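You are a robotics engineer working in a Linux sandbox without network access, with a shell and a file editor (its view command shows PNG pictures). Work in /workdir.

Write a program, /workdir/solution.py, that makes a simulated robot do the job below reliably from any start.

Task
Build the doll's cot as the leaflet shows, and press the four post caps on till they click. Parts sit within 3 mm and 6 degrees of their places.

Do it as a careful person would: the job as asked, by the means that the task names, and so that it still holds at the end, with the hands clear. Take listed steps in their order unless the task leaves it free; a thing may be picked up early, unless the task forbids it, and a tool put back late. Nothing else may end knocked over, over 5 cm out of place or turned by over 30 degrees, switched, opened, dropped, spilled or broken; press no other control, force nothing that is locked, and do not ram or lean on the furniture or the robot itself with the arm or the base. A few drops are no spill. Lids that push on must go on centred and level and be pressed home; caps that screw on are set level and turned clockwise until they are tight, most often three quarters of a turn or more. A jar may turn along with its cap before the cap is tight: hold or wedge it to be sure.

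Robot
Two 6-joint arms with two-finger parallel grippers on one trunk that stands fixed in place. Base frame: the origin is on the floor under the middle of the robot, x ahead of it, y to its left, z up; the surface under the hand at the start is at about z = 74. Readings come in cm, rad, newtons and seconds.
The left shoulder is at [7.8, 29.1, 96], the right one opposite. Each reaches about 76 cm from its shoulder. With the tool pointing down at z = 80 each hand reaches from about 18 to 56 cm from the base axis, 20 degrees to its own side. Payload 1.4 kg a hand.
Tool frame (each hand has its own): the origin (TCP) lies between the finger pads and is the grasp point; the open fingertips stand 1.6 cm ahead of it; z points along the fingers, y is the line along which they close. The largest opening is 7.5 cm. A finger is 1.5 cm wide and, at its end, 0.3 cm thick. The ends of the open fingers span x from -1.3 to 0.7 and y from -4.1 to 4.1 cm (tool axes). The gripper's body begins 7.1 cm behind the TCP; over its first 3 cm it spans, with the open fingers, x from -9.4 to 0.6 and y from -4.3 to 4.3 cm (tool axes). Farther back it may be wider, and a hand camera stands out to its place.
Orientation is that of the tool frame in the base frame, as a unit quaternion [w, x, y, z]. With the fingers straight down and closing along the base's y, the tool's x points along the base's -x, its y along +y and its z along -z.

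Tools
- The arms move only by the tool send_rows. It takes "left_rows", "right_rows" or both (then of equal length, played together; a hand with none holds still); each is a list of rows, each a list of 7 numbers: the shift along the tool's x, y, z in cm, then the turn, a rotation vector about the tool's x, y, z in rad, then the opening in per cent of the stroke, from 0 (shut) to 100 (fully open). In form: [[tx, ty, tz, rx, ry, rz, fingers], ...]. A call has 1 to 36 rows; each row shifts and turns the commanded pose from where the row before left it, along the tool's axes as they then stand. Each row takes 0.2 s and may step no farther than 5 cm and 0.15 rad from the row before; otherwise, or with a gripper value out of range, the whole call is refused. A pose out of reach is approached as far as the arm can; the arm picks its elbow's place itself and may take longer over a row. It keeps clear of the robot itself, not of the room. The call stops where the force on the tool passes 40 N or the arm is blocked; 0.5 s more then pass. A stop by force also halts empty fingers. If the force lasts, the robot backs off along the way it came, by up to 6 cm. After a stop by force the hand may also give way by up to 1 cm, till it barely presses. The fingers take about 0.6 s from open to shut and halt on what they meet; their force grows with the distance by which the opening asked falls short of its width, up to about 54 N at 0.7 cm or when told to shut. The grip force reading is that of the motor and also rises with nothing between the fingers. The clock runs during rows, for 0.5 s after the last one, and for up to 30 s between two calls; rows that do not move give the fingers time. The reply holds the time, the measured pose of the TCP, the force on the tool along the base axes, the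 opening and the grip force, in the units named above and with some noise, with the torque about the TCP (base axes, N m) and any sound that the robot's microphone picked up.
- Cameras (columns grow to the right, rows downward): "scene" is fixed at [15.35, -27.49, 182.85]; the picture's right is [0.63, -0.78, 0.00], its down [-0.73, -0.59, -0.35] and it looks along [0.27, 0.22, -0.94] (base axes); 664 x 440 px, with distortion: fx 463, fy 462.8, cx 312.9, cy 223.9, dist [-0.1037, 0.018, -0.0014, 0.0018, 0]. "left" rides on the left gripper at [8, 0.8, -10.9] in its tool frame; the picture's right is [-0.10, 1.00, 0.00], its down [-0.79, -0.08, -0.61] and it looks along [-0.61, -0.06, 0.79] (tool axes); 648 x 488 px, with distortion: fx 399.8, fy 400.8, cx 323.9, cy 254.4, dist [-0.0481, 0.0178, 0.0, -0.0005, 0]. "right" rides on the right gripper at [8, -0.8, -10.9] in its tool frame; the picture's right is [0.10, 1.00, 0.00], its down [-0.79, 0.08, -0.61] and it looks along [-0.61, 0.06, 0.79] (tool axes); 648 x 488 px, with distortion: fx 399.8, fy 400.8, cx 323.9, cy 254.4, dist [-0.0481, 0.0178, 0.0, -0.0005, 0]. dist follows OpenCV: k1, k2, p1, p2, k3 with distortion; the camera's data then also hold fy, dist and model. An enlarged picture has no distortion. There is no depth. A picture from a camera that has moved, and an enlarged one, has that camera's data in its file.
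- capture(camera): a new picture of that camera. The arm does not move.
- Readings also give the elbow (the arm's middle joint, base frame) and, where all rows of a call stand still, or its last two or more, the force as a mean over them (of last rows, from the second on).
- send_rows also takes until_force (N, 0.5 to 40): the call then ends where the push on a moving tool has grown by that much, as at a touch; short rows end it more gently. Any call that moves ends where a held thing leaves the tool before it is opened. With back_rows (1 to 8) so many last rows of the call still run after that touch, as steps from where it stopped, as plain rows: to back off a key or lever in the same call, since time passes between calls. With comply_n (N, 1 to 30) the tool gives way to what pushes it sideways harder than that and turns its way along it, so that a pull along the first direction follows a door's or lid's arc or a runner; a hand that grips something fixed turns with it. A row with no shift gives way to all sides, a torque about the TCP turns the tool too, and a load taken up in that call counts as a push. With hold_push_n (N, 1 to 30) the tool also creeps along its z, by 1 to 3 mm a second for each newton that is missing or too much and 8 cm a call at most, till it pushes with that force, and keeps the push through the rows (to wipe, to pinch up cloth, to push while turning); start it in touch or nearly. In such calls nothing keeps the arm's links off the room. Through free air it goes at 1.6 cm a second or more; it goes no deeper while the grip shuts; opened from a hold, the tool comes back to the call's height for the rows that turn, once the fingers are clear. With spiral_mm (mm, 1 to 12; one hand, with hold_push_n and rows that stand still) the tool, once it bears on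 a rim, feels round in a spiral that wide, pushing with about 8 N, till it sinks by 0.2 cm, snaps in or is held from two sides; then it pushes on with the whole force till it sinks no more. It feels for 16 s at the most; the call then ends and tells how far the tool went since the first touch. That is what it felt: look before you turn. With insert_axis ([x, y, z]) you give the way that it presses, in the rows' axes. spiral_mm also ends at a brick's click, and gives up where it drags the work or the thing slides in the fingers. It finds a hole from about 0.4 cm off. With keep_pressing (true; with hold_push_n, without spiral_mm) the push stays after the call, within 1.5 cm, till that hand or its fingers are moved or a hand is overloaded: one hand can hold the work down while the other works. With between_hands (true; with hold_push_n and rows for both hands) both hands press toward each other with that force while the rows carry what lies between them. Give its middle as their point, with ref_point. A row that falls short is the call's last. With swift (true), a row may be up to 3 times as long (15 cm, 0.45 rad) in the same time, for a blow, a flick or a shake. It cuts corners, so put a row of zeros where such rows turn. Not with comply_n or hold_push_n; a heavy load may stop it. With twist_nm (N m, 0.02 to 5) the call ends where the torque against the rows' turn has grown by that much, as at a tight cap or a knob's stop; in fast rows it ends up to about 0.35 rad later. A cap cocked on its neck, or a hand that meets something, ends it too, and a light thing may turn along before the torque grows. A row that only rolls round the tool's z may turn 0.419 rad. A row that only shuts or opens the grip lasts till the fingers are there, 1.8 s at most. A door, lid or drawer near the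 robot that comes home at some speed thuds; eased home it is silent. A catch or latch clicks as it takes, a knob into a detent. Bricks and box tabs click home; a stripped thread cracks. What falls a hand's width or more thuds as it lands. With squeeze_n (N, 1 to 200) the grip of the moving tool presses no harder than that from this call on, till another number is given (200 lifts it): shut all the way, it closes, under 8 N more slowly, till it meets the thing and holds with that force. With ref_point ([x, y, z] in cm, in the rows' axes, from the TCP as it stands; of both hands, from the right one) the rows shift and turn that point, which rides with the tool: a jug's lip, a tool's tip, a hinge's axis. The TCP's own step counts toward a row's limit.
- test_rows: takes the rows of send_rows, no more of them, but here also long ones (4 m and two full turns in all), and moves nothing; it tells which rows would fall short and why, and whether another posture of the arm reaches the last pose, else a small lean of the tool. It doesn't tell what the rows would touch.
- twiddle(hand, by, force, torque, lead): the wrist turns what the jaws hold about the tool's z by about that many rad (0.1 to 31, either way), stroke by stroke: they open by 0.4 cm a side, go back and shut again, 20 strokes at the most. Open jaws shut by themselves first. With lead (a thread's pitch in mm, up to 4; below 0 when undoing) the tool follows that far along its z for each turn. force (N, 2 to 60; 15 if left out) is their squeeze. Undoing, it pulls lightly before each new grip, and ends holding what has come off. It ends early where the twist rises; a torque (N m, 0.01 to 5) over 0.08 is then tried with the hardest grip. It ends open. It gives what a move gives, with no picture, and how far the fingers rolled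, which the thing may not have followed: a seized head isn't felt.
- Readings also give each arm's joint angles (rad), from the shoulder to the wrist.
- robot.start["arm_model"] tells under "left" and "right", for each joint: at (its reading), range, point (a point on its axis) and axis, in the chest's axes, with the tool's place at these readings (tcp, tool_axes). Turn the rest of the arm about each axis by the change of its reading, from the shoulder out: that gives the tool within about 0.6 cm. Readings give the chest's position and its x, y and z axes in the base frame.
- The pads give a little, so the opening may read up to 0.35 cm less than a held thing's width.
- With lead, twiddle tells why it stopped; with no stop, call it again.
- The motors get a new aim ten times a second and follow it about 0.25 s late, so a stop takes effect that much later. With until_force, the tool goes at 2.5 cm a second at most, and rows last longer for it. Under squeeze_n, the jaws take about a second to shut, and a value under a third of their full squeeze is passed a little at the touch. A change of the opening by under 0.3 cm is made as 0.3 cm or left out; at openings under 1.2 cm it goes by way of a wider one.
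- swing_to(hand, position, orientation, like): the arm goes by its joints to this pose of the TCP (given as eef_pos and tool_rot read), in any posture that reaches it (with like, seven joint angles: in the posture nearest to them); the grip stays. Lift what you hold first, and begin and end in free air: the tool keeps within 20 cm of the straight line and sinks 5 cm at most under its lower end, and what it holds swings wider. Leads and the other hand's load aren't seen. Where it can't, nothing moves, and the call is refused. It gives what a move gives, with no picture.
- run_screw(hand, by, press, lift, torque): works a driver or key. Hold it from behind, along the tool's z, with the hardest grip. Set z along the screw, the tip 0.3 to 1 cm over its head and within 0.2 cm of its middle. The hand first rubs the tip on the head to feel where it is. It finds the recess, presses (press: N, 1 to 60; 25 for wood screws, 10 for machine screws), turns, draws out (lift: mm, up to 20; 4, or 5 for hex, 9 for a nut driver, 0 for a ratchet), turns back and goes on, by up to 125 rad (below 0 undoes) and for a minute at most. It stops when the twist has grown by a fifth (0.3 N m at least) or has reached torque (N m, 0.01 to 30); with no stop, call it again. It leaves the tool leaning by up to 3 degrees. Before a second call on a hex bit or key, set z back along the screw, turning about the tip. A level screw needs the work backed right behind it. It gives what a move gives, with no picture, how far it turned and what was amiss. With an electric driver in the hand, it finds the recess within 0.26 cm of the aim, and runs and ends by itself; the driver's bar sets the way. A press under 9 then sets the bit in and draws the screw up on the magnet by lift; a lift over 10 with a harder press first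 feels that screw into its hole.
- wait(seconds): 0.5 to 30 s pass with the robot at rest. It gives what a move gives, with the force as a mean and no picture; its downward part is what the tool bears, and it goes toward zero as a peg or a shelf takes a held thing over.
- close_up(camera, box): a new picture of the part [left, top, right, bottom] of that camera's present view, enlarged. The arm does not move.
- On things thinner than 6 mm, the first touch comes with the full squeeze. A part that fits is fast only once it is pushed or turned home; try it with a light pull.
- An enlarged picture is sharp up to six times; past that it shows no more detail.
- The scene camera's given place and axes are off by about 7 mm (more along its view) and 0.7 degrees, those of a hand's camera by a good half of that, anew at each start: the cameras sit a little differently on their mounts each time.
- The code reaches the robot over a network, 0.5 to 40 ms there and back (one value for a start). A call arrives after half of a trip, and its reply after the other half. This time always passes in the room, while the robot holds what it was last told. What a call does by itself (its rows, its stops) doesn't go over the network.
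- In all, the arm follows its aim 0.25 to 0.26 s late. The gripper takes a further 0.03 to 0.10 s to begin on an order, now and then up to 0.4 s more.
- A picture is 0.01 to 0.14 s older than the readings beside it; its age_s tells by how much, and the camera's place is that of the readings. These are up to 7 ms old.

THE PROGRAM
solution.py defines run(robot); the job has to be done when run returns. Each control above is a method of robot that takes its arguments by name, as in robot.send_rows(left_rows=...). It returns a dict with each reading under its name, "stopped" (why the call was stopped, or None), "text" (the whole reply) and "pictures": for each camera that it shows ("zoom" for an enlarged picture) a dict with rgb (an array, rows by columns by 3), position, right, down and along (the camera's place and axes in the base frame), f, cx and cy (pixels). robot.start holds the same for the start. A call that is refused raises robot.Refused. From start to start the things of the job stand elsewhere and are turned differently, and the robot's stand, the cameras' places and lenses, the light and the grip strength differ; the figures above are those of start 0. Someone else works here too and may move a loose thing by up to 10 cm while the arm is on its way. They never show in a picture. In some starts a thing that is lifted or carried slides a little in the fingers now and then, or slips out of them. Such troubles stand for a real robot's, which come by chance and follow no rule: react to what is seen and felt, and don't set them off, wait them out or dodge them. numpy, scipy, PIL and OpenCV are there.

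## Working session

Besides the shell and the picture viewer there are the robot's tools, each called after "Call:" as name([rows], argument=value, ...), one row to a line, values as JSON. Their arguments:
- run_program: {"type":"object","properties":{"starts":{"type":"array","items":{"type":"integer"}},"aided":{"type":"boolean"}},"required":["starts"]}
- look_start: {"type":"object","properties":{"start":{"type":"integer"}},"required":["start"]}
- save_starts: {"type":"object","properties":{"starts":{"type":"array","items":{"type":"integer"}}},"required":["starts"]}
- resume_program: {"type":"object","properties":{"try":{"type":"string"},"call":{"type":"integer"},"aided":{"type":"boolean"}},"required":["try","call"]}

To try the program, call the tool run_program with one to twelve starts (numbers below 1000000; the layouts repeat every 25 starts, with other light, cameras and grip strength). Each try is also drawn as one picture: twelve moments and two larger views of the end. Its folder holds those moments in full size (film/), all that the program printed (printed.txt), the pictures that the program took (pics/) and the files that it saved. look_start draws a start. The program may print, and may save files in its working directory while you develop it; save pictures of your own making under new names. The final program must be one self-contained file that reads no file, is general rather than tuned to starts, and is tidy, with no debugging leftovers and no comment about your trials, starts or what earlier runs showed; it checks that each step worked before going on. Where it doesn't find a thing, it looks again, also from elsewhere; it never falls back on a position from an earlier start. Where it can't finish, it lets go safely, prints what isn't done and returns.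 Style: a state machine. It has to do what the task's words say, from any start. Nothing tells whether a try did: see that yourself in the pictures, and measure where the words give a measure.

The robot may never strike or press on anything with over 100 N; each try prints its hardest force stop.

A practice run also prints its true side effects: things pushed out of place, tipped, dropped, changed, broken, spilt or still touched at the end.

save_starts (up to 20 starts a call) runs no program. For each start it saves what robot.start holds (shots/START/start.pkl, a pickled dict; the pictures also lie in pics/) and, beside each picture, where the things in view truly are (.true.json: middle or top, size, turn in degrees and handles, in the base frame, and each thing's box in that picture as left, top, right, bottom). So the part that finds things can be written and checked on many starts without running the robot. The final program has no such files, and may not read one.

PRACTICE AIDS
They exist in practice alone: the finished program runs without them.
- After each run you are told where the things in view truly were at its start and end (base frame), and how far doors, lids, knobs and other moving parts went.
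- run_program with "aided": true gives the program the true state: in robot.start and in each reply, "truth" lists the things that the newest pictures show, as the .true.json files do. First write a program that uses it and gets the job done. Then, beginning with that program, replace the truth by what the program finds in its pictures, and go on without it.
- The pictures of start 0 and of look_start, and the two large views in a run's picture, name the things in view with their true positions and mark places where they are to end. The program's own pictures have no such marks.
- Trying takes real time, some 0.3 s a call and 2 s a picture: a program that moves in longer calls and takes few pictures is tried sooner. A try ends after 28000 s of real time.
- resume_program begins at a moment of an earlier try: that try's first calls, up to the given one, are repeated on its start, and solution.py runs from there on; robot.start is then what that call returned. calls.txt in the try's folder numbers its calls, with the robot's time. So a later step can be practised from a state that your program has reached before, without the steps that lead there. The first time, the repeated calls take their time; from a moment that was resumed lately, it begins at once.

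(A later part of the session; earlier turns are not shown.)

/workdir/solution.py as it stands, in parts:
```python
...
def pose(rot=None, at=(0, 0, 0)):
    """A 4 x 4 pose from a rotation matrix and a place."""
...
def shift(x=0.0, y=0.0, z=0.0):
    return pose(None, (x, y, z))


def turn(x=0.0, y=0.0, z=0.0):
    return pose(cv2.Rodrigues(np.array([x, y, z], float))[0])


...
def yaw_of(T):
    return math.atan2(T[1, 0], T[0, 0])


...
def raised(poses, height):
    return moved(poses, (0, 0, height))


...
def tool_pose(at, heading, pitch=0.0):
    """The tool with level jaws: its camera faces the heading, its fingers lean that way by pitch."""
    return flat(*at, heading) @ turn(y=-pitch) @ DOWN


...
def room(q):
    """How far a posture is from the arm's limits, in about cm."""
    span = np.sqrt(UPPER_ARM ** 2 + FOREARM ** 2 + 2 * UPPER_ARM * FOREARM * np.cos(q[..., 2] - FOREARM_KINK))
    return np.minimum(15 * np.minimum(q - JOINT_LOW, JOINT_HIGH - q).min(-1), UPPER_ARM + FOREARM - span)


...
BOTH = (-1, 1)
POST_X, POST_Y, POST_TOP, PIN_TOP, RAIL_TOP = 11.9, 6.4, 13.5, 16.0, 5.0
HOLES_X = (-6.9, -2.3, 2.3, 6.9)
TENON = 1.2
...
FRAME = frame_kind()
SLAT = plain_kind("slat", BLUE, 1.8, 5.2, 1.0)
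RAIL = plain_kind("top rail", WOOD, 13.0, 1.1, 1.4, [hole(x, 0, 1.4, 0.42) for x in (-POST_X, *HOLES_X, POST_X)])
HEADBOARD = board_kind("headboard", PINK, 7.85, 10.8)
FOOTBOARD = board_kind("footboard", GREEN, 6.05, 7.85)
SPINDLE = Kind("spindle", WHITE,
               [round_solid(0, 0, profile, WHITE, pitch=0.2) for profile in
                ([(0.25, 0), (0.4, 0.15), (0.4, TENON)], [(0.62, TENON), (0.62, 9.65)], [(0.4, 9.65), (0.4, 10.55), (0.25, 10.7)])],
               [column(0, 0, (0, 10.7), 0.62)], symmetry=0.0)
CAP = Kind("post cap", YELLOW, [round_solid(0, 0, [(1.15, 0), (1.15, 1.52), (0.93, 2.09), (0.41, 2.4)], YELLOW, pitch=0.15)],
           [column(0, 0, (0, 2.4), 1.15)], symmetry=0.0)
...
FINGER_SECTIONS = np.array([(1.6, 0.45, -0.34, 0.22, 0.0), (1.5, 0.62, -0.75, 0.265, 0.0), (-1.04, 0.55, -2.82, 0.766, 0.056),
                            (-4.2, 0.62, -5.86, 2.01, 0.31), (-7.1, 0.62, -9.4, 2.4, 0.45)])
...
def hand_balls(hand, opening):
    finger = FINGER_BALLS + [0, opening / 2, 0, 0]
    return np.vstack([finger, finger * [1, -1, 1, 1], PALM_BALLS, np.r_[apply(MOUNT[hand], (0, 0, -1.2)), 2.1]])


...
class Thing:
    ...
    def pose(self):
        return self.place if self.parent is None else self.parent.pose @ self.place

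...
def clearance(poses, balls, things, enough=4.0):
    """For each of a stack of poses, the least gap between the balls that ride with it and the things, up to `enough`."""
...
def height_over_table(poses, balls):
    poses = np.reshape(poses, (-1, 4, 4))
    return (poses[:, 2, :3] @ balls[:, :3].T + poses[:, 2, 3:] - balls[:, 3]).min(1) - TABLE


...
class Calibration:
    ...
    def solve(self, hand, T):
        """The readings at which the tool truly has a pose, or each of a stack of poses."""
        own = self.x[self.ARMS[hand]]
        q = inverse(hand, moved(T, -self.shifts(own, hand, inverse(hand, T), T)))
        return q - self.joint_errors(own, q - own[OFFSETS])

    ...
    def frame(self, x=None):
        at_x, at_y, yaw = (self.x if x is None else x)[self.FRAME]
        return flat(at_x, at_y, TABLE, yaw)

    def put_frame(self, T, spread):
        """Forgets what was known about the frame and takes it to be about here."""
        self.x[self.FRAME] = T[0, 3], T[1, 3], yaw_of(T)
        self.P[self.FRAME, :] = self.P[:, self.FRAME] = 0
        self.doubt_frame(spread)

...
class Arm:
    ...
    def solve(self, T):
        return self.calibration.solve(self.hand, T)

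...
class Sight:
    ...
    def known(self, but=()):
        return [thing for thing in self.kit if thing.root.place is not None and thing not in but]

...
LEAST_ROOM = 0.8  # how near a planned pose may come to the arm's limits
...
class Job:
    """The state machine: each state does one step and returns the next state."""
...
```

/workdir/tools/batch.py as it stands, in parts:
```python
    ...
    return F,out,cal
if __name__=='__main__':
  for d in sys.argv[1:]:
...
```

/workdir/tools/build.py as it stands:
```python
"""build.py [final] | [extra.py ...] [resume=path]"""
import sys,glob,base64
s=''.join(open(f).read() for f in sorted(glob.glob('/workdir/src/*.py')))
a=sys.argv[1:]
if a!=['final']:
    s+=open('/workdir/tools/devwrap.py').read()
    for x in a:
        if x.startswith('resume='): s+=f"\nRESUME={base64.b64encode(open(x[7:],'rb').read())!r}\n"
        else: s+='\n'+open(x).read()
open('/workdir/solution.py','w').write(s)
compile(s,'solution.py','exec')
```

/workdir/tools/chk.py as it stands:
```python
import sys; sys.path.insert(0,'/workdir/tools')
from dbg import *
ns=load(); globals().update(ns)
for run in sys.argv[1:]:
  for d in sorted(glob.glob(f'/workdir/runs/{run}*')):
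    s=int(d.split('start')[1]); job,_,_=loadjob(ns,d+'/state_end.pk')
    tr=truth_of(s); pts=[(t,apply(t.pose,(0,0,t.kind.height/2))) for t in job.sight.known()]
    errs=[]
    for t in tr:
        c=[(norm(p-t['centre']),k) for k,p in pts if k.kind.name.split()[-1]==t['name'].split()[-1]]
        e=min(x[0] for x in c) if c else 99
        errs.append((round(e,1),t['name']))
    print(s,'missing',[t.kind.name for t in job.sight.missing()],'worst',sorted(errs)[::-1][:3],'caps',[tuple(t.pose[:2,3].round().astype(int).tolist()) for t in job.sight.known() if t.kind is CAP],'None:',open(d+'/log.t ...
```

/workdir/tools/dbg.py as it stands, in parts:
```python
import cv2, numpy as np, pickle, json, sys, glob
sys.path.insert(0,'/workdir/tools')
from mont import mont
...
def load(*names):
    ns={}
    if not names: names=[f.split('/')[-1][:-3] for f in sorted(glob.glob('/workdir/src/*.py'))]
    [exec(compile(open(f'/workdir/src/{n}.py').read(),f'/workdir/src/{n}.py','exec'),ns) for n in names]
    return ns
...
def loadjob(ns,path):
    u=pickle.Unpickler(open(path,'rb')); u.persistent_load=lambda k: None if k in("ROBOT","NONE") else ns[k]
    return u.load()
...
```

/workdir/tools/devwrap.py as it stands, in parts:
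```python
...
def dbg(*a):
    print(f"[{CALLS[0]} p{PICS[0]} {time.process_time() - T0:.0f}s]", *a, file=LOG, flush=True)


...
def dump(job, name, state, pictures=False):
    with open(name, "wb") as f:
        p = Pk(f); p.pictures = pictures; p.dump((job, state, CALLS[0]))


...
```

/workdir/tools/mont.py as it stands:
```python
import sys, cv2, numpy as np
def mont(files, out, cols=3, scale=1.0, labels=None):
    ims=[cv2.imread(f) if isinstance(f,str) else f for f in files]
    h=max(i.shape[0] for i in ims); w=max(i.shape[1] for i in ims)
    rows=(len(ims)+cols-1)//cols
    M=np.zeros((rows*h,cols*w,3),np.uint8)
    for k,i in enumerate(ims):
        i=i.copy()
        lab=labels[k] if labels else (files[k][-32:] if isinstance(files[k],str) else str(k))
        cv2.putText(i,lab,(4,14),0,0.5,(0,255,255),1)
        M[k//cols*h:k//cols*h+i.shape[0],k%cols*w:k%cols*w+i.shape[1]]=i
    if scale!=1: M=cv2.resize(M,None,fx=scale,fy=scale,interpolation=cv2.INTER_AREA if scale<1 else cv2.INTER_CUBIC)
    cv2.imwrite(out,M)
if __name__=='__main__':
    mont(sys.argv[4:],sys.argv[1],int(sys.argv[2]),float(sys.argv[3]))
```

Call:
run_program(starts=[12,13,14,15,16,17,18,19,20,21,22,23], aided=true)

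```text
start 12: the program ran to its end; ended at 112 s after 46 calls; force stops 0; side effects: none; picture: runs/015_start12/film.png
truly, at the start (base frame, cm): cot frame middle [53.4, -4.0, 82.0], turned 90.0 degrees; bed slat middle [63.2, -25.8, 74.5], turned -86.0 degrees; bed slat middle [65.6, -34.4, 74.5], turned -112.0 degrees; bed slat middle [64.2, -46.7, 74.5], turned 21.0 degrees; headboard middle [57.4, 24.3, 80.2], turned -97.0 degrees; footboard middle [56.5, 16.8, 78.7], turned -97.0 degrees; cot spindle middle [40.5, 37.5, 80.6], turned -179.0 degrees; cot spindle middle [40.6, 33.0, 80.6], turned -179.0 degrees; cot spindle middle [40.7, 28.5, 80.6], turned -179.0 degrees; cot spindle middle [40.8, 24.0, 80.6], turned -179.0 degrees; cot spindle middle [45.5, 37.6, 80.6], turned -179.0 degrees; cot spindle middle [45.6, 33.1, 80.6], turned -179.0 degrees; cot spindle middle [45.7, 28.6, 80.6], turned -179.0 degrees; cot spindle middle [45.8, 24.1, 80.6], turned -179.0 degrees; top rail middle [38.4, -37.6, 74.7], turned 71.0 degrees; top rail middle [52.0, -41.8, 74.7], turned 97.0 degrees
truly, at the end (base frame, cm): cot frame middle [53.4, -4.0, 82.0], turned 90.0 degrees; bed slat middle [63.2, -25.8, 74.5], turned -86.0 degrees; bed slat middle [65.6, -34.4, 74.5], turned -112.0 degrees; bed slat middle [64.2, -46.7, 74.5], turned 21.0 degrees; headboard middle [57.4, 24.3, 80.2], turned -97.0 degrees; footboard middle [56.5, 16.8, 78.7], turned -97.0 degrees; cot spindle middle [40.5, 37.5, 80.6], turned -179.0 degrees; cot spindle middle [40.6, 33.0, 80.6], turned -179.0 degrees; cot spindle middle [40.7, 28.5, 80.6], turned -179.0 degrees; cot spindle middle [40.8, 24.0, 80.6], turned -179.0 degrees; cot spindle middle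 [45.5, 37.6, 80.6], turned -179.0 degrees; cot spindle middle [45.6, 33.1, 80.6], turned -179.0 degrees; cot spindle middle [45.7, 28.6, 80.6], turned -179.0 degrees; cot spindle middle [45.8, 24.1, 80.6], turned -179.0 degrees; top rail middle [38.4, -37.6, 74.7], turned 71.0 degrees; top rail middle [52.0, -41.8, 74.7], turned 97.0 degrees
missing [] [46] 20

start 13: the program ran to its end; ended at 132 s after 52 calls; force stops 0; side effects: none; picture: runs/015_start13/film.png
truly, at the start (base frame, cm): cot frame middle [42.9, -6.6, 82.0], turned -4.0 degrees; bed slat middle [54.8, -36.3, 74.5], turned -100.0 degrees; bed slat middle [33.4, -22.1, 74.5], turned 87.0 degrees; bed slat middle [64.0, -16.6, 74.5], turned -161.0 degrees; headboard middle [63.0, 13.5, 80.2], turned -82.0 degrees; footboard middle [64.2, 6.0, 78.7], turned -82.0 degrees; cot spindle middle [36.4, 24.9, 80.6], turned -168.0 degrees; cot spindle middle [37.3, 20.5, 80.6], turned -168.0 degrees; cot spindle middle [38.2, 16.1, 80.6], turned -168.0 degrees; cot spindle middle [39.1, 11.7, 80.6], turned -168.0 degrees; cot spindle middle [41.3, 25.9, 80.6], turned -168.0 degrees; cot spindle middle [42.2, 21.5, 80.6], turned -168.0 degrees; cot spindle middle [43.1, 17.1, 80.6], turned -168.0 degrees; cot spindle middle [44.0, 12.7, 80.6], turned -168.0 degrees; top rail middle [37.4, -46.3, 74.7], turned -87.0 degrees; top rail middle [43.5, -44.4, 74.7], turned -92.0 degrees
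truly, at the end (base frame, cm): cot frame middle [42.9, -6.6, 82.0], turned -4.0 degrees; bed slat middle [54.8, -36.3, 74.5], turned -100.0 degrees; bed slat middle [33.4, -22.1, 74.5], turned 87.0 degrees; bed slat middle [64.0, -16.6, 74.5], turned -161.0 degrees; headboard middle [63.0, 13.5, 80.2], turned -82.0 degrees; footboard middle [64.2, 6.0, 78.7], turned -82.0 degrees; cot spindle middle [36.4, 24.9, 80.6], turned -168.0 degrees; cot spindle middle [37.3, 20.5, 80.6], turned -168.0 degrees; cot spindle middle [38.2, 16.1, 80.6], turned -168.0 degrees; cot spindle middle [39.1, 11.7, 80.6], turned -168.0 degrees; cot spindle middle [41.3, 25.9, 80.6], turned -168.0 degrees; cot spindle middle [42.2, 21.5, 80.6], turned -168.0 degrees; cot spindle middle [43.1, 17.1, 80.6], turned -168.0 degrees; cot spindle middle [44.0, 12.7, 80.6], turned -168.0 degrees; top rail middle [37.4, -46.3, 74.7], turned -87.0 degrees; top rail middle [43.5, -44.4, 74.7], turned -92.0 degrees
missing [] [52] 17

start 14: the program ran to its end; ended at 121 s after 45 calls; force stops 0; side effects: none; picture: runs/015_start14/film.png
truly, at the start (base frame, cm): cot frame middle [53.6, -6.2, 82.0], turned 3.0 degrees; bed slat middle [46.5, -27.6, 74.5], turned 2.0 degrees; bed slat middle [65.4, -36.7, 74.5], turned -89.0 degrees; bed slat middle [53.5, -44.3, 74.5], turned -117.0 degrees; headboard middle [58.1, 26.3, 80.2], turned -119.0 degrees; footboard middle [54.4, 19.7, 78.7], turned -119.0 degrees; cot spindle middle [35.2, 36.1, 80.6], turned 175.0 degrees; cot spindle middle [34.8, 31.6, 80.6], turned 175.0 degrees; cot spindle middle [34.5, 27.2, 80.6], turned 175.0 degrees; cot spindle middle [34.1, 22.7, 80.6], turned 175.0 degrees; cot spindle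 middle [40.2, 35.7, 80.6], turned 175.0 degrees; cot spindle middle [39.8, 31.2, 80.6], turned 175.0 degrees; cot spindle middle [39.4, 26.7, 80.6], turned 175.0 degrees; cot spindle middle [39.1, 22.2, 80.6], turned 175.0 degrees; top rail middle [41.5, -35.0, 74.7], turned -90.0 degrees; top rail middle [48.9, -55.3, 74.7], turned -5.0 degrees
truly, at the end (base frame, cm): cot frame middle [53.6, -6.2, 82.0], turned 3.0 degrees; bed slat middle [46.5, -27.6, 74.5], turned 2.0 degrees; bed slat middle [65.4, -36.7, 74.5], turned -89.0 degrees; bed slat middle [53.5, -44.3, 74.5], turned -117.0 degrees; headboard middle [58.1, 26.3, 80.2], turned -119.0 degrees; footboard middle [54.4, 19.7, 78.7], turned -119.0 degrees; cot spindle middle [35.2, 36.1, 80.6], turned 175.0 degrees; cot spindle middle [34.8, 31.6, 80.6], turned 175.0 degrees; cot spindle middle [34.5, 27.2, 80.6], turned 175.0 degrees; cot spindle middle [34.1, 22.7, 80.6], turned 175.0 degrees; cot spindle middle [40.2, 35.7, 80.6], turned 175.0 degrees; cot spindle middle [39.8, 31.2, 80.6], turned 175.0 degrees; cot spindle middle [39.4, 26.7, 80.6], turned 175.0 degrees; cot spindle middle [39.1, 22.2, 80.6], turned 175.0 degrees; top rail middle [41.5, -35.0, 74.7], turned -90.0 degrees; top rail middle [48.9, -55.3, 74.7], turned -5.0 degrees
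missing [] [45] 25

start 15: the program ran to its end; ended at 117 s after 47 calls; force stops 0; side effects: none; picture: runs/015_start15/film.png
truly, at the start (base frame, cm): cot frame middle [46.1, -3.0, 82.0], turned 8.0 degrees; bed slat middle [43.1, -29.5, 74.5], turned -83.0 degrees; bed slat middle [55.6, -35.8, 74.5], turned -109.0 degrees; bed slat middle [43.7, -41.5, 74.5], turned 14.0 degrees; headboard middle [56.3, 21.0, 80.2], turned -119.0 degrees; footboard middle [52.6, 14.3, 78.7], turned -119.0 degrees; cot spindle middle [33.1, 26.6, 80.6], turned 177.0 degrees; cot spindle middle [32.8, 22.1, 80.6], turned 177.0 degrees; cot spindle middle [32.6, 17.6, 80.6], turned 177.0 degrees; cot spindle middle [32.3, 13.1, 80.6], turned 177.0 degrees; cot spindle middle [38.1, 26.3, 80.6], turned 177.0 degrees; cot spindle middle [37.8, 21.8, 80.6], turned 177.0 degrees; cot spindle middle [37.6, 17.3, 80.6], turned 177.0 degrees; cot spindle middle [37.3, 12.8, 80.6], turned 177.0 degrees; top rail middle [34.0, -40.1, 74.7], turned -91.0 degrees; top rail middle [28.9, -42.5, 74.7], turned -91.0 degrees
truly, at the end (base frame, cm): cot frame middle [46.1, -3.0, 82.0], turned 8.0 degrees; bed slat middle [43.1, -29.5, 74.5], turned -83.0 degrees; bed slat middle [55.6, -35.8, 74.5], turned -109.0 degrees; bed slat middle [43.7, -41.5, 74.5], turned 14.0 degrees; headboard middle [56.3, 21.0, 80.2], turned -119.0 degrees; footboard middle [52.6, 14.3, 78.7], turned -119.0 degrees; cot spindle middle [33.1, 26.6, 80.6], turned 177.0 degrees; cot spindle middle [32.8, 22.1, 80.6], turned 177.0 degrees; cot spindle middle [32.6, 17.6, 80.6], turned 177.0 degrees; cot spindle middle [32.3, 13.1, 80.6], turned 177.0 degrees; cot spindle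 middle [38.1, 26.3, 80.6], turned 177.0 degrees; cot spindle middle [37.8, 21.8, 80.6], turned 177.0 degrees; cot spindle middle [37.6, 17.3, 80.6], turned 177.0 degrees; cot spindle middle [37.3, 12.8, 80.6], turned 177.0 degrees; top rail middle [34.0, -40.1, 74.7], turned -91.0 degrees; top rail middle [28.9, -42.5, 74.7], turned -91.0 degrees
missing [] [47] 15

start 16: the program ran to its end; ended at 126 s after 47 calls; force stops 0; side effects: none; picture: runs/015_start16/film.png
truly, at the start (base frame, cm): cot frame middle [47.9, -11.4, 82.0], turned 180.0 degrees; bed slat middle [58.7, -42.0, 74.5], turned -137.0 degrees; bed slat middle [25.7, -31.5, 74.5], turned -4.0 degrees; bed slat middle [58.6, -54.8, 74.5], turned -90.0 degrees; headboard middle [46.6, 16.6, 80.2], turned -83.0 degrees; footboard middle [47.5, 9.0, 78.7], turned -83.0 degrees; cot spindle middle [31.0, 20.0, 80.6], turned 161.0 degrees; cot spindle middle [29.5, 15.8, 80.6], turned 161.0 degrees; cot spindle middle [28.0, 11.5, 80.6], turned 161.0 degrees; cot spindle middle [26.5, 7.3, 80.6], turned 161.0 degrees; cot spindle middle [35.7, 18.4, 80.6], turned 161.0 degrees; cot spindle middle [34.2, 14.1, 80.6], turned 161.0 degrees; cot spindle middle [32.7, 9.9, 80.6], turned 161.0 degrees; cot spindle middle [31.2, 5.6, 80.6], turned 161.0 degrees; top rail middle [31.0, -50.5, 74.7], turned -89.0 degrees; top rail middle [43.5, -52.2, 74.7], turned -70.0 degrees
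truly, at the end (base frame, cm): cot frame middle [47.9, -11.4, 82.0], turned 180.0 degrees; bed slat middle [58.7, -42.0, 74.5], turned -137.0 degrees; bed slat middle [25.7, -31.5, 74.5], turned -4.0 degrees; bed slat middle [58.6, -54.8, 74.5], turned -90.0 degrees; headboard middle [46.6, 16.6, 80.2], turned -83.0 degrees; footboard middle [47.5, 9.0, 78.7], turned -83.0 degrees; cot spindle middle [29.5, 15.8, 80.6], turned 161.0 degrees; cot spindle middle [28.0, 11.5, 80.6], turned 161.0 degrees; cot spindle middle [26.5, 7.3, 80.6], turned 161.0 degrees; cot spindle middle [34.2, 14.1, 80.6], turned 161.0 degrees; cot spindle middle [32.7, 9.9, 80.6], turned 161.0 degrees; cot spindle middle [31.2, 5.6, 80.6], turned 161.0 degrees; top rail middle [31.0, -50.5, 74.7], turned -89.0 degrees; top rail middle [43.5, -52.2, 74.7], turned -70.0 degrees; post cap middle [31.9, -13.7, 75.2], turned 6.0 degrees; post cap middle [49.5, -33.5, 75.2], turned 83.0 degrees
missing [] [47] 21

start 17: the program ran to its end; ended at 121 s after 48 calls; force stops 0; side effects: none; picture: runs/015_start17/film.png
truly, at the start (base frame, cm): cot frame middle [40.0, -22.6, 82.0], turned -91.0 degrees; bed slat middle [55.4, -29.7, 74.5], turned -22.0 degrees; bed slat middle [46.7, -51.8, 74.5], turned -125.0 degrees; bed slat middle [46.1, -69.2, 74.5], turned 67.0 degrees; headboard middle [54.6, 9.8, 80.2], turned -115.0 degrees; footboard middle [51.4, 2.8, 78.7], turned -115.0 degrees; cot spindle middle [30.3, 18.1, 80.6], turned -174.0 degrees; cot spindle middle [30.8, 13.7, 80.6], turned -174.0 degrees; cot spindle middle [31.2, 9.2, 80.6], turned -174.0 degrees; cot spindle middle [31.6, 4.7, 80.6], turned -174.0 degrees; cot spindle middle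 [35.3, 18.6, 80.6], turned -174.0 degrees; cot spindle middle [35.7, 14.2, 80.6], turned -174.0 degrees; cot spindle middle [36.2, 9.7, 80.6], turned -174.0 degrees; cot spindle middle [36.6, 5.2, 80.6], turned -174.0 degrees; top rail middle [25.1, -48.7, 74.7], turned -108.0 degrees; top rail middle [33.9, -57.3, 74.7], turned 88.0 degrees
truly, at the end (base frame, cm): cot frame middle [40.0, -22.6, 82.0], turned -91.0 degrees; bed slat middle [55.4, -29.7, 74.5], turned -22.0 degrees; bed slat middle [46.7, -51.8, 74.5], turned -125.0 degrees; bed slat middle [46.1, -69.2, 74.5], turned 67.0 degrees; headboard middle [54.6, 9.8, 80.2], turned -115.0 degrees; footboard middle [51.4, 2.8, 78.7], turned -115.0 degrees; cot spindle middle [30.3, 18.1, 80.6], turned -174.0 degrees; cot spindle middle [30.8, 13.7, 80.6], turned -174.0 degrees; cot spindle middle [31.2, 9.2, 80.6], turned -174.0 degrees; cot spindle middle [31.6, 4.7, 80.6], turned -174.0 degrees; cot spindle middle [35.3, 18.6, 80.6], turned -174.0 degrees; cot spindle middle [35.7, 14.2, 80.6], turned -174.0 degrees; cot spindle middle [36.2, 9.7, 80.6], turned -174.0 degrees; cot spindle middle [36.6, 5.2, 80.6], turned -174.0 degrees; top rail middle [25.1, -48.7, 74.7], turned -108.0 degrees; top rail middle [33.9, -57.3, 74.7], turned 88.0 degrees
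missing [] [48] 15

start 18: the program ran to its end; ended at 122 s after 45 calls; force stops 0; side effects: none; picture: runs/015_start18/film.png
truly, at the start (base frame, cm): cot frame middle [59.3, -16.0, 82.0], turned 8.0 degrees; bed slat middle [62.9, -39.0, 74.5], turned -83.0 degrees; bed slat middle [75.4, -48.3, 74.5], turned 120.0 degrees; bed slat middle [64.7, -62.7, 74.5], turned 54.0 degrees; headboard middle [63.2, 12.8, 80.2], turned -58.0 degrees; footboard middle [67.3, 6.4, 78.7], turned -58.0 degrees; cot spindle middle [47.1, 18.0, 80.6], turned 166.0 degrees; cot spindle middle [46.0, 13.7, 80.6], turned 166.0 degrees; cot spindle middle [45.0, 9.3, 80.6], turned 166.0 degrees; cot spindle middle [43.9, 4.9, 80.6], turned 166.0 degrees; cot spindle middle [51.9, 16.9, 80.6], turned 166.0 degrees; cot spindle middle [50.9, 12.5, 80.6], turned 166.0 degrees; cot spindle middle [49.8, 8.1, 80.6], turned 166.0 degrees; cot spindle middle [48.8, 3.7, 80.6], turned 166.0 degrees; top rail middle [42.8, -61.5, 74.7], turned 97.0 degrees; top rail middle [50.6, -40.6, 74.7], turned -84.0 degrees
truly, at the end (base frame, cm): cot frame middle [59.3, -16.0, 82.0], turned 8.0 degrees; bed slat middle [62.9, -39.0, 74.5], turned -83.0 degrees; bed slat middle [75.4, -48.3, 74.5], turned 120.0 degrees; bed slat middle [64.7, -62.7, 74.5], turned 54.0 degrees; headboard middle [63.2, 12.8, 80.2], turned -58.0 degrees; footboard middle [67.3, 6.4, 78.7], turned -58.0 degrees; cot spindle middle [47.1, 18.0, 80.6], turned 166.0 degrees; cot spindle middle [46.0, 13.7, 80.6], turned 166.0 degrees; cot spindle middle [45.0, 9.3, 80.6], turned 166.0 degrees; cot spindle middle [43.9, 4.9, 80.6], turned 166.0 degrees; cot spindle middle [51.9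, 16.9, 80.6], turned 166.0 degrees; cot spindle middle [50.9, 12.5, 80.6], turned 166.0 degrees; cot spindle middle [49.8, 8.1, 80.6], turned 166.0 degrees; cot spindle middle [48.8, 3.7, 80.6], turned 166.0 degrees; top rail middle [42.8, -61.5, 74.7], turned 97.0 degrees; top rail middle [50.6, -40.6, 74.7], turned -84.0 degrees
missing [] [45] 33

start 19: the program ran to its end; ended at 136 s after 49 calls; force stops 0; side effects: none; picture: runs/015_start19/film.png
truly, at the start (base frame, cm): cot frame middle [41.3, -18.4, 82.0], turned 0.0 degrees; bed slat middle [45.5, -34.3, 74.5], turned -52.0 degrees; bed slat middle [39.3, -65.0, 74.5], turned -22.0 degrees; bed slat middle [49.9, -46.9, 74.5], turned -79.0 degrees; headboard middle [51.4, 19.0, 80.2], turned -86.0 degrees; footboard middle [51.9, 11.5, 78.7], turned -86.0 degrees; cot spindle middle [33.5, 24.5, 80.6], turned 165.0 degrees; cot spindle middle [32.4, 20.2, 80.6], turned 165.0 degrees; cot spindle middle [31.2, 15.8, 80.6], turned 165.0 degrees; cot spindle middle [30.0, 11.5, 80.6], turned 165.0 degrees; cot spindle middle [38.3, 23.2, 80.6], turned 165.0 degrees; cot spindle middle [37.2, 18.9, 80.6], turned 165.0 degrees; cot spindle middle [36.0, 14.5, 80.6], turned 165.0 degrees; cot spindle middle [34.9, 10.2, 80.6], turned 165.0 degrees; top rail middle [31.5, -48.8, 74.7], turned -91.0 degrees; top rail middle [36.1, -43.4, 74.7], turned -87.0 degrees
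truly, at the end (base frame, cm): cot frame middle [41.3, -18.4, 82.0], turned 0.0 degrees; bed slat middle [45.5, -34.3, 74.5], turned -52.0 degrees; bed slat middle [39.3, -65.0, 74.5], turned -22.0 degrees; bed slat middle [49.9, -46.9, 74.5], turned -79.0 degrees; headboard middle [51.4, 19.0, 80.2], turned -86.0 degrees; footboard middle [51.9, 11.5, 78.7], turned -86.0 degrees; cot spindle middle [33.5, 24.5, 80.6], turned 165.0 degrees; cot spindle middle [32.4, 20.2, 80.6], turned 165.0 degrees; cot spindle middle [31.2, 15.8, 80.6], turned 165.0 degrees; cot spindle middle [30.0, 11.5, 80.6], turned 165.0 degrees; cot spindle middle [38.3, 23.2, 80.6], turned 165.0 degrees; cot spindle middle [37.2, 18.9, 80.6], turned 165.0 degrees; cot spindle middle [36.0, 14.5, 80.6], turned 165.0 degrees; cot spindle middle [34.9, 10.2, 80.6], turned 165.0 degrees; top rail middle [31.5, -48.8, 74.7], turned -91.0 degrees; top rail middle [36.1, -43.4, 74.7], turned -87.0 degrees
missing [] [49] 26

start 20: the program ran to its end; ended at 126 s after 48 calls; force stops 0; side effects: none; picture: runs/015_start20/film.png
truly, at the start (base frame, cm): cot frame middle [49.4, -20.0, 82.0], turned -38.0 degrees; bed slat middle [64.9, -38.5, 74.5], turned -100.0 degrees; bed slat middle [57.0, -50.2, 74.5], turned 74.0 degrees; bed slat middle [63.4, -62.2, 74.5], turned -92.0 degrees; headboard middle [60.2, 12.7, 80.2], turned -96.0 degrees; footboard middle [59.5, 5.1, 78.7], turned -96.0 degrees; cot spindle middle [41.3, 21.3, 80.6], turned -171.0 degrees; cot spindle middle [41.9, 16.9, 80.6], turned -171.0 degrees; cot spindle middle [42.6, 12.4, 80.6], turned -171.0 degrees; cot spindle middle [43.3, 8.0, 80.6], turned -171.0 degrees; cot spindle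 middle [46.2, 22.1, 80.6], turned -171.0 degrees; cot spindle middle [46.9, 17.6, 80.6], turned -171.0 degrees; cot spindle middle [47.5, 13.2, 80.6], turned -171.0 degrees; cot spindle middle [48.2, 8.7, 80.6], turned -171.0 degrees; top rail middle [45.2, -51.2, 74.7], turned -102.0 degrees; top rail middle [33.7, -59.0, 74.7], turned -94.0 degrees
truly, at the end (base frame, cm): cot frame middle [49.4, -20.0, 82.0], turned -38.0 degrees; bed slat middle [64.9, -38.5, 74.5], turned -100.0 degrees; bed slat middle [57.0, -50.2, 74.5], turned 74.0 degrees; bed slat middle [63.4, -62.2, 74.5], turned -92.0 degrees; headboard middle [60.2, 12.7, 80.2], turned -96.0 degrees; footboard middle [59.5, 5.1, 78.7], turned -96.0 degrees; cot spindle middle [41.9, 16.9, 80.6], turned -171.0 degrees; cot spindle middle [42.6, 12.4, 80.6], turned -171.0 degrees; cot spindle middle [43.3, 8.0, 80.6], turned -171.0 degrees; cot spindle middle [46.9, 17.6, 80.6], turned -171.0 degrees; cot spindle middle [47.5, 13.2, 80.6], turned -171.0 degrees; cot spindle middle [48.2, 8.7, 80.6], turned -171.0 degrees; top rail middle [45.2, -51.2, 74.7], turned -102.0 degrees; top rail middle [33.7, -59.0, 74.7], turned -94.0 degrees; post cap middle [35.1, -0.9, 75.2], turned 136.0 degrees; post cap middle [45.6, -2.1, 75.2], turned -105.0 degrees
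missing [] [48] 25

start 21: the program ran to its end; ended at 122 s after 47 calls; force stops 0; side effects: none; picture: runs/015_start21/film.png
truly, at the start (base frame, cm): cot frame middle [50.1, -13.6, 82.0], turned -152.0 degrees; bed slat middle [56.8, -64.4, 74.5], turned -76.0 degrees; bed slat middle [49.0, -33.4, 74.5], turned -109.0 degrees; bed slat middle [57.8, -41.4, 74.5], turned -86.0 degrees; headboard middle [67.4, 13.3, 80.2], turned -97.0 degrees; footboard middle [66.5, 5.7, 78.7], turned -97.0 degrees; cot spindle middle [40.0, 17.7, 80.6], turned -160.0 degrees; cot spindle middle [41.5, 13.5, 80.6], turned -160.0 degrees; cot spindle middle [43.0, 9.2, 80.6], turned -160.0 degrees; cot spindle middle [44.5, 5.0, 80.6], turned -160.0 degrees; cot spindle middle [44.7, 19.4, 80.6], turned -160.0 degrees; cot spindle middle [46.2, 15.1, 80.6], turned -160.0 degrees; cot spindle middle [47.7, 10.9, 80.6], turned -160.0 degrees; cot spindle middle [49.2, 6.7, 80.6], turned -160.0 degrees; top rail middle [69.5, -48.8, 74.7], turned -87.0 degrees; top rail middle [45.8, -58.4, 74.7], turned 85.0 degrees
truly, at the end (base frame, cm): cot frame middle [50.1, -13.6, 82.0], turned -152.0 degrees; bed slat middle [56.8, -64.4, 74.5], turned -76.0 degrees; bed slat middle [49.0, -33.4, 74.5], turned -109.0 degrees; bed slat middle [57.8, -41.4, 74.5], turned -86.0 degrees; headboard middle [67.4, 13.3, 80.2], turned -97.0 degrees; footboard middle [66.5, 5.7, 78.7], turned -97.0 degrees; cot spindle middle [40.0, 17.7, 80.6], turned -160.0 degrees; cot spindle middle [41.5, 13.5, 80.6], turned -160.0 degrees; cot spindle middle [43.0, 9.2, 80.6], turned -160.0 degrees; cot spindle middle [44.5, 5.0, 80.6], turned -160.0 degrees; cot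 spindle middle [44.7, 19.4, 80.6], turned -160.0 degrees; cot spindle middle [46.2, 15.1, 80.6], turned -160.0 degrees; cot spindle middle [47.7, 10.9, 80.6], turned -160.0 degrees; cot spindle middle [49.2, 6.7, 80.6], turned -160.0 degrees; top rail middle [69.5, -48.8, 74.7], turned -87.0 degrees; top rail middle [45.8, -58.4, 74.7], turned 85.0 degrees
missing [] [47] 32

start 22: the program ran to its end; ended at 127 s after 48 calls; force stops 0; side effects: none; picture: runs/015_start22/film.png
truly, at the start (base frame, cm): cot frame middle [41.5, -24.5, 82.0], turned -90.0 degrees; bed slat middle [53.9, -41.3, 74.5], turned -7.0 degrees; bed slat middle [60.5, -59.3, 74.5], turned -140.0 degrees; headboard middle [50.8, 9.9, 80.2], turned -92.0 degrees; footboard middle [50.6, 2.3, 78.7], turned -92.0 degrees; cot spindle middle [34.7, 7.5, 80.6], turned 173.0 degrees; cot spindle middle [34.2, 3.0, 80.6], turned 173.0 degrees; cot spindle middle [33.6, -1.4, 80.6], turned 173.0 degrees; cot spindle middle [33.1, -5.9, 80.6], turned 173.0 degrees; cot spindle middle [39.6, 6.9, 80.6], turned 173.0 degrees; cot spindle middle [39.1, 2.4, 80.6], turned 173.0 degrees; cot spindle middle [38.6, -2.0, 80.6], turned 173.0 degrees; cot spindle middle [38.0, -6.5, 80.6], turned 173.0 degrees; top rail middle [30.3, -57.3, 74.7], turned -89.0 degrees; top rail middle [39.1, -54.9, 74.7], turned 93.0 degrees; post cap middle [27.0, -18.6, 75.2], turned -71.0 degrees
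truly, at the end (base frame, cm): cot frame middle [41.5, -24.5, 82.0], turned -90.0 degrees; bed slat middle [53.9, -41.3, 74.5], turned -7.0 degrees; bed slat middle [60.5, -59.3, 74.5], turned -140.0 degrees; bed slat middle [46.7, -70.3, 74.5], turned -178.0 degrees; headboard middle [50.8, 9.9, 80.2], turned -92.0 degrees; footboard middle [50.6, 2.3, 78.7], turned -92.0 degrees; cot spindle middle [34.7, 7.5, 80.6], turned 173.0 degrees; cot spindle middle [34.2, 3.0, 80.6], turned 173.0 degrees; cot spindle middle [33.6, -1.4, 80.6], turned 173.0 degrees; cot spindle middle [33.1, -5.9, 80.6], turned 173.0 degrees; cot spindle middle [39.6, 6.9, 80.6], turned 173.0 degrees; cot spindle middle [39.1, 2.4, 80.6], turned 173.0 degrees; cot spindle middle [38.6, -2.0, 80.6], turned 173.0 degrees; cot spindle middle [38.0, -6.5, 80.6], turned 173.0 degrees; top rail middle [30.3, -57.3, 74.7], turned -89.0 degrees; top rail middle [39.1, -54.9, 74.7], turned 93.0 degrees
missing [] [48] 18

start 23: the program ran to its end; ended at 121 s after 47 calls; force stops 0; side effects: none; picture: runs/015_start23/film.png
truly, at the start (base frame, cm): cot frame middle [47.5, -22.3, 82.0], turned -94.0 degrees; bed slat middle [60.7, -40.8, 74.5], turned -77.0 degrees; bed slat middle [56.1, -50.2, 74.5], turned -77.0 degrees; bed slat middle [60.7, -66.4, 74.5], turned 50.0 degrees; headboard middle [62.4, 8.3, 80.2], turned -112.0 degrees; footboard middle [59.6, 1.2, 78.7], turned -112.0 degrees; cot spindle middle [41.6, 17.6, 80.6], turned -173.0 degrees; cot spindle middle [42.2, 13.2, 80.6], turned -173.0 degrees; cot spindle middle [42.7, 8.7, 80.6], turned -173.0 degrees; cot spindle middle [43.3, 4.2, 80.6], turned -173.0 degrees; cot spindle middle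 [46.6, 18.3, 80.6], turned -173.0 degrees; cot spindle middle [47.2, 13.8, 80.6], turned -173.0 degrees; cot spindle middle [47.7, 9.3, 80.6], turned -173.0 degrees; cot spindle middle [48.3, 4.9, 80.6], turned -173.0 degrees; top rail middle [44.1, -59.5, 74.7], turned -93.0 degrees; top rail middle [52.1, -70.9, 74.7], turned -90.0 degrees
truly, at the end (base frame, cm): cot frame middle [47.5, -22.3, 82.0], turned -94.0 degrees; bed slat middle [60.7, -40.8, 74.5], turned -77.0 degrees; bed slat middle [56.1, -50.2, 74.5], turned -77.0 degrees; bed slat middle [60.7, -66.4, 74.5], turned 50.0 degrees; headboard middle [62.4, 8.3, 80.2], turned -112.0 degrees; footboard middle [59.6, 1.2, 78.7], turned -112.0 degrees; cot spindle middle [41.6, 17.6, 80.6], turned -173.0 degrees; cot spindle middle [42.2, 13.2, 80.6], turned -173.0 degrees; cot spindle middle [42.7, 8.7, 80.6], turned -173.0 degrees; cot spindle middle [43.3, 4.2, 80.6], turned -173.0 degrees; cot spindle middle [46.6, 18.3, 80.6], turned -173.0 degrees; cot spindle middle [47.2, 13.8, 80.6], turned -173.0 degrees; cot spindle middle [47.7, 9.3, 80.6], turned -173.0 degrees; cot spindle middle [48.3, 4.9, 80.6], turned -173.0 degrees; top rail middle [44.1, -59.5, 74.7], turned -93.0 degrees; top rail middle [52.1, -70.9, 74.7], turned -90.0 degrees
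missing [] [47] 21
```

```bash
cd /workdir; python3 tools/chk.py 015 | cut -c1-120; cat > tools/mklay.py <<'E'
import sys; sys.path.insert(0,'/workdir/tools')
from dbg import *
ns=load(); L={}
for d in sorted(glob.glob('/workdir/runs/01[345]_*')):
    s=int(d.split('start')[1]); job,_,_=loadjob(ns,d+'/state_end.pk')
    L[s]=[ns['flat'](*t.place[:2,3],74,ns['yaw_of'](t.place)) if t.parent is None else t.place for t in job.sight.kit]
pickle.dump(L,open('/workdir/layouts.pk','wb')); print(sorted(L))
E
python3 tools/mklay.py
cat > src/i_plan.py <<'E'


# ---------------------------------------------------------------- grasps and places

LEAST_GAP = 0.2  # between a hand and what it passes on its way straight up or down
HALF_TURNS, ALL_ROUND = (0.0, math.pi), np.arange(16) * math.pi / 8
ACROSS = math.pi / 2


class Slot:
    """A part's place in the frame. What guides the part begins `entry` higher up."""

    def __init__(self, kind, x, y, z, entry):
        self.kind, self.place, self.entry = kind, shift(x, y, z), entry
        self.heights = np.linspace(0, entry + 1.5, 2 + int(entry / 2))


SLOTS = [*(Slot(SLAT, x, 0, 3.8, 1.2) for x in (-6.8, 6.8, 0)),
         *(Slot(kind, x, 0, RAIL_TOP, POST_TOP - RAIL_TOP) for kind, x in ((HEADBOARD, POST_X), (FOOTBOARD, -POST_X))),
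         *(Slot(SPINDLE, x, s * POST_Y, RAIL_TOP - TENON, TENON) for s in BOTH for x in HOLES_X),
         *(Slot(RAIL, 0, s * POST_Y, POST_TOP, PIN_TOP - POST_TOP) for s in BOTH),
         *(Slot(CAP, sx * POST_X, sy * POST_Y, 14.9, PIN_TOP - 14.9) for sx in BOTH for sy in BOTH)]


class Grasps:
    """The ways to hold a kind of thing: poses[shape, turn] is the tool's pose in the thing's axes.

    A shape is (place, heading, pitch, width, cost); the turns are those that leave the thing as it was.
    """

    def __init__(self, shapes, turns, lift, spare):
        self.poses = np.array([[turn(z=t) @ tool_pose(*shape[:3]) for t in turns] for shape in shapes])
        self.widths, self.costs = np.array([shape[3:] for shape in shapes]).T
        self.heights, self.spare = np.linspace(0, lift, 3), spare


def tip_drop(pitch):
    """How far the fingertips reach below the TCP."""
    return max(z * math.cos(pitch) + max(front * math.sin(pitch), back * math.sin(pitch)) for z, front, back, _, _ in FINGER_SECTIONS[:2])


def board_grasps(kind):
    profile = kind.body.corners[kind.body.corners[:, 2] > 1]
    tops = {y: profile[abs(profile[:, 1] - y).argmin(), 2] for y in (0, -1.9, -3.8)}
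    return Grasps([((0, y, top - 0.9), ACROSS, p, 0.6, 0.08 * abs(y) + 0.5 * abs(p - 0.3))
                   for y, top in tops.items() for p in np.arange(0, 1.3, 0.15)], HALF_TURNS, 4.0, 0.9)


PITCHES = np.arange(0, 0.8, 0.15)
GRASPS = {
    SLAT: Grasps([((0, -y, 0.15 + tip_drop(p)), ACROSS, p, 3.6, 0.1 * y + p) for y in (0, 1.5, 3) for p in PITCHES], HALF_TURNS, 4.0, 0.8),
    RAIL: Grasps([((-x, 0, 0.2 + tip_drop(p)), 0, p, 2.2, 0.15 * x + p) for x in (0, 2.3, 4.6) for p in PITCHES], HALF_TURNS, 4.0, 0.8),
    HEADBOARD: board_grasps(HEADBOARD),
    FOOTBOARD: board_grasps(FOOTBOARD),
    SPINDLE: Grasps([((0, 0, 9.0 - 1.5 * p), 0, p, 1.24, 1.5 * p) for p in np.arange(0, 0.95, 0.15)], ALL_ROUND, 3.5, 0.8),
    CAP: Grasps([((0, 0, 0.3 + tip_drop(p)), 0, p, 2.3, 1.5 * p) for p in PITCHES], ALL_ROUND, 4.0, 0.9),
    FRAME: Grasps([((x, s * 5.9, 2.65 + tip_drop(p)), 0, p, 3.2, 0.1 * abs(x) + p) for s in BOTH for x in (-5, -3, 0, 3) for p in (0.1, 0.3, 0.5)]
                  + [((s * POST_X, -1.5, 2.65 + tip_drop(p)), ACROSS, p, 2.2, 1.5 + p) for s in BOTH for p in (0.2, 0.4)], HALF_TURNS, 4.0, 0.9)}
RELEASE = 0.45  # how far each finger backs off to let go


def reach_costs(arm, poses, heights):
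    """How awkward each pose and the way straight up from it is for an arm; infinite where it is out of reach."""
    q = arm.solve(np.array([raised(poses, height) for height in (heights[0], heights[-1])]))
    reach = room(q).min(0)
    return np.where(reach > LEAST_ROOM, 2.5 / np.maximum(reach, LEAST_ROOM) + 0.1 * q[0, ..., 5] ** 2, np.inf)


def gap_costs(hand, poses, heights, openings, things, wanted=True):
    """How tight the room for the hand is at poses[shape, turn] and on the way up; infinite where it would touch."""
    gap, wanted = np.zeros(poses.shape[:2]), np.broadcast_to(wanted, poses.shape[:2])
    for opening in np.unique(openings):
        some, balls = wanted & (openings == opening)[:, None], hand_balls(hand, opening)
        if some.any():
            stack = [raised(poses[some], height) for height in heights]
            gap[some] = clearance(stack, balls, things, 2.0).reshape(len(heights), -1).min(0) * (height_over_table(poses[some], balls) > 0)
    return np.where(gap > LEAST_GAP, 0.5 / np.maximum(gap, LEAST_GAP), np.inf)


def grasp_costs(arm, kind, place, things, heights=None):
    """The cost of each grasp of a thing at this place: to take it, or with `heights` to put it there."""
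    grasps = GRASPS[kind]
    openings = grasps.widths + 2 * (grasps.spare if heights is None else RELEASE)
    poses, heights = place @ grasps.poses, grasps.heights if heights is None else heights
    costs = reach_costs(arm, poses, heights)
    return costs + gap_costs(arm.hand, poses, heights, openings, things, np.isfinite(costs))


class Transfer:
    """The best plan for an arm to take a thing and put it at a target, from the costs of the grasps at both ends."""

    def __init__(self, arm, thing, taking, putting, target=None, slot=None):
        grasps = GRASPS[thing.kind]
        costs = grasps.costs + taking.min(1) + putting.min(1)
        shape = costs.argmin()
        self.arm, self.thing, self.target, self.slot, self.cost = arm, thing, target, slot, costs[shape]
        self.taken, self.put = grasps.poses[shape, taking[shape].argmin()], grasps.poses[shape, putting[shape].argmin()]
        self.width, self.spare, self.lift = grasps.widths[shape], grasps.spare, grasps.heights[-1]
E
cat > /tmp/t8.py <<'E'
import sys,time; sys.path.insert(0,'/workdir/tools')
from dbg import *
ns=load(); globals().update(ns)
L=pickle.load(open('layouts.pk','rb'))
class R: start=pickle.load(open('shots/0/start.pkl','rb'))
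def mkjob(s):
    job=Job(R)
    for t,p in zip(job.sight.kit,L[s]): t.place=p
    job.calibration.put_frame(job.frame.place,.1)
    return job
if __name__=='__main__':
  for s in L:
    job=mkjob(s); kit=job.sight.kit; t0=time.time(); out=''
    ghosts=[]
    for slot in SLOTS:
        parts=[t for t in kit if t.kind is slot.kind and t.parent is not job.frame]
        plans=[];cantake=False
        for arm in job.arms.values():
            put=grasp_costs(arm,slot.kind,job.frame.pose@slot.place,job.sight.known(),slot.heights)
            for t in parts:
                take=grasp_costs(arm,t.kind,t.pose,job.sight.known(but=[t])); cantake|=np.isfinite(take).any()
                plans.append(Transfer(arm,t,take,put))
        p=min(plans,key=lambda p:p.cost)
        out+=(p.arm.hand[0] if np.isfinite(p.cost) else '-' if cantake else 'X')+(' ' if SLOTS.index(slot) in(2,4,12,14) else '')
        p.thing.place,p.thing.parent=slot.place,job.frame
    print(s,out,job.frame.pose[:2,3].round(),round(np.degrees(yaw_of(job.frame.pose))),round(time.time()-t0,1))
E
python3 /tmp/t8.py
```

```text
12 missing [] worst [(0.8, 'cot spindle'), (0.8, 'cot spindle'), (0.8, 'cot spindle')] caps [(40, 16), (45, -20), (35, -
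13 missing [] worst [(0.6, 'headboard'), (0.6, 'footboard'), (0.5, 'bed slat')] caps [(31, -49), (32, -39), (64, -3), (3
14 missing [] worst [(1.3, 'bed slat'), (0.9, 'cot spindle'), (0.9, 'cot spindle')] caps [(36, -33), (61, -21), (57, -18
15 missing [] worst [(0.5, 'bed slat'), (0.5, 'bed slat'), (0.4, 'top rail')] caps [(29, -19), (28, -10), (41, -22), (22
16 missing [] worst [(0.6, 'bed slat'), (0.5, 'top rail'), (0.5, 'headboard')] caps [(44, -24), (50, -34), (23, -6), (32
17 missing [] worst [(0.6, 'cot spindle'), (0.6, 'cot spindle'), (0.6, 'cot spindle')] caps [(30, -1), (26, -12), (54, -
18 missing [] worst [(1.2, 'headboard'), (1.2, 'footboard'), (1.2, 'cot spindle')] caps [(39, -17), (44, -29), (44, -35)
19 missing [] worst [(1.1, 'footboard'), (1.0, 'top rail'), (1.0, 'headboard')] caps [(40, -5), (26, -29), (29, -1), (51
20 missing [] worst [(0.7, 'cot spindle'), (0.7, 'cot spindle'), (0.7, 'cot spindle')] caps [(35, -1), (46, -2), (31, -1
21 missing [] worst [(0.6, 'bed slat'), (0.5, 'top rail'), (0.5, 'bed slat')] caps [(45, -41), (40, -46), (64, -33), (32
22 missing [] worst [(1.5, 'cot spindle'), (1.5, 'cot spindle'), (1.4, 'cot spindle')] caps [(27, -13), (26, -19), (26, 
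23 missing [] worst [(1.1, 'cot spindle'), (1.1, 'cot spindle'), (1.1, 'cot spindle')] caps [(33, -10), (32, -22), (32, 
[0, 1, 2, 3, 4, 5, 6, 7, 8, 9, 10, 11, 12, 13, 14, 15, 16, 17, 18, 19, 20, 21, 22, 23]
0 rrX l- rrrrrlll rr rrrX [ 44. -11.] 88 0.8
1 rrX l- rrrrrlll -r rrXX [48. -9.] 95 0.6
2 r-r l- rrrrllll -r rrlr [54. -7.] 83 0.6
3 r-r -- rrrrrrrr -- -rrr [ 61. -24.] 103 0.8
10 rXX l- rrllllll -r rrll [52. -7.] 92 0.7
11 rrr -l rrrrllll rr rrrr [ 47. -12.] 14 1.0
4 r-r l- rlllllll rr rrrr [43. -4.] 87 0.9
5 rrX rr rrrrrrrl rr rrrr [ 37. -25.] 77 0.8
6 r-r lr rrrrrrll rr rrll [ 36. -14.] 90 1.1
7 rrr l- rrrlllll rl rrrr [ 38. -10.] 86 0.8
8 rrr l- rrrrrlll rr rrll [ 43. -11.] 82 0.9
9 rrr l- rlllllll lr rllr [43. -4.] 98 0.8
12 r-r l- rlllllll -r rr-X [53. -4.] 90 0.7
13 rrX l- rlllrrll rr rrlX [43. -7.] 176 0.8
14 r-r -l rrrrllll rr rlr- [53. -6.] 4 0.6
15 r-r ll rrrrllll rr rrrl [46. -3.] 8 0.6
16 rrr l- rrrrrrrr rr rrrl [ 48. -12.] 180 0.6
17 rrr l- rrrrrrrl rr rrrr [ 40. -23.] 88 0.7
18 r-X -- rrr-rr-- r- rr-- [ 58. -16.] 9 0.5
19 rrr l- rrrrrrrr rr rrlr [ 41. -19.] 179 0.6
20 r-r -- rrrrrrrr rr rrrr [ 49. -20.] 142 0.7
21 r-r l- rrrrllll rX rrrr [ 50. -13.] 28 0.6
22 rrr lr rrrrrrrr rr rrrr [ 40. -24.] 90 0.8
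23 rrr -X rrrrrrrl rr rrrr [ 47. -22.] 86 0.7
```

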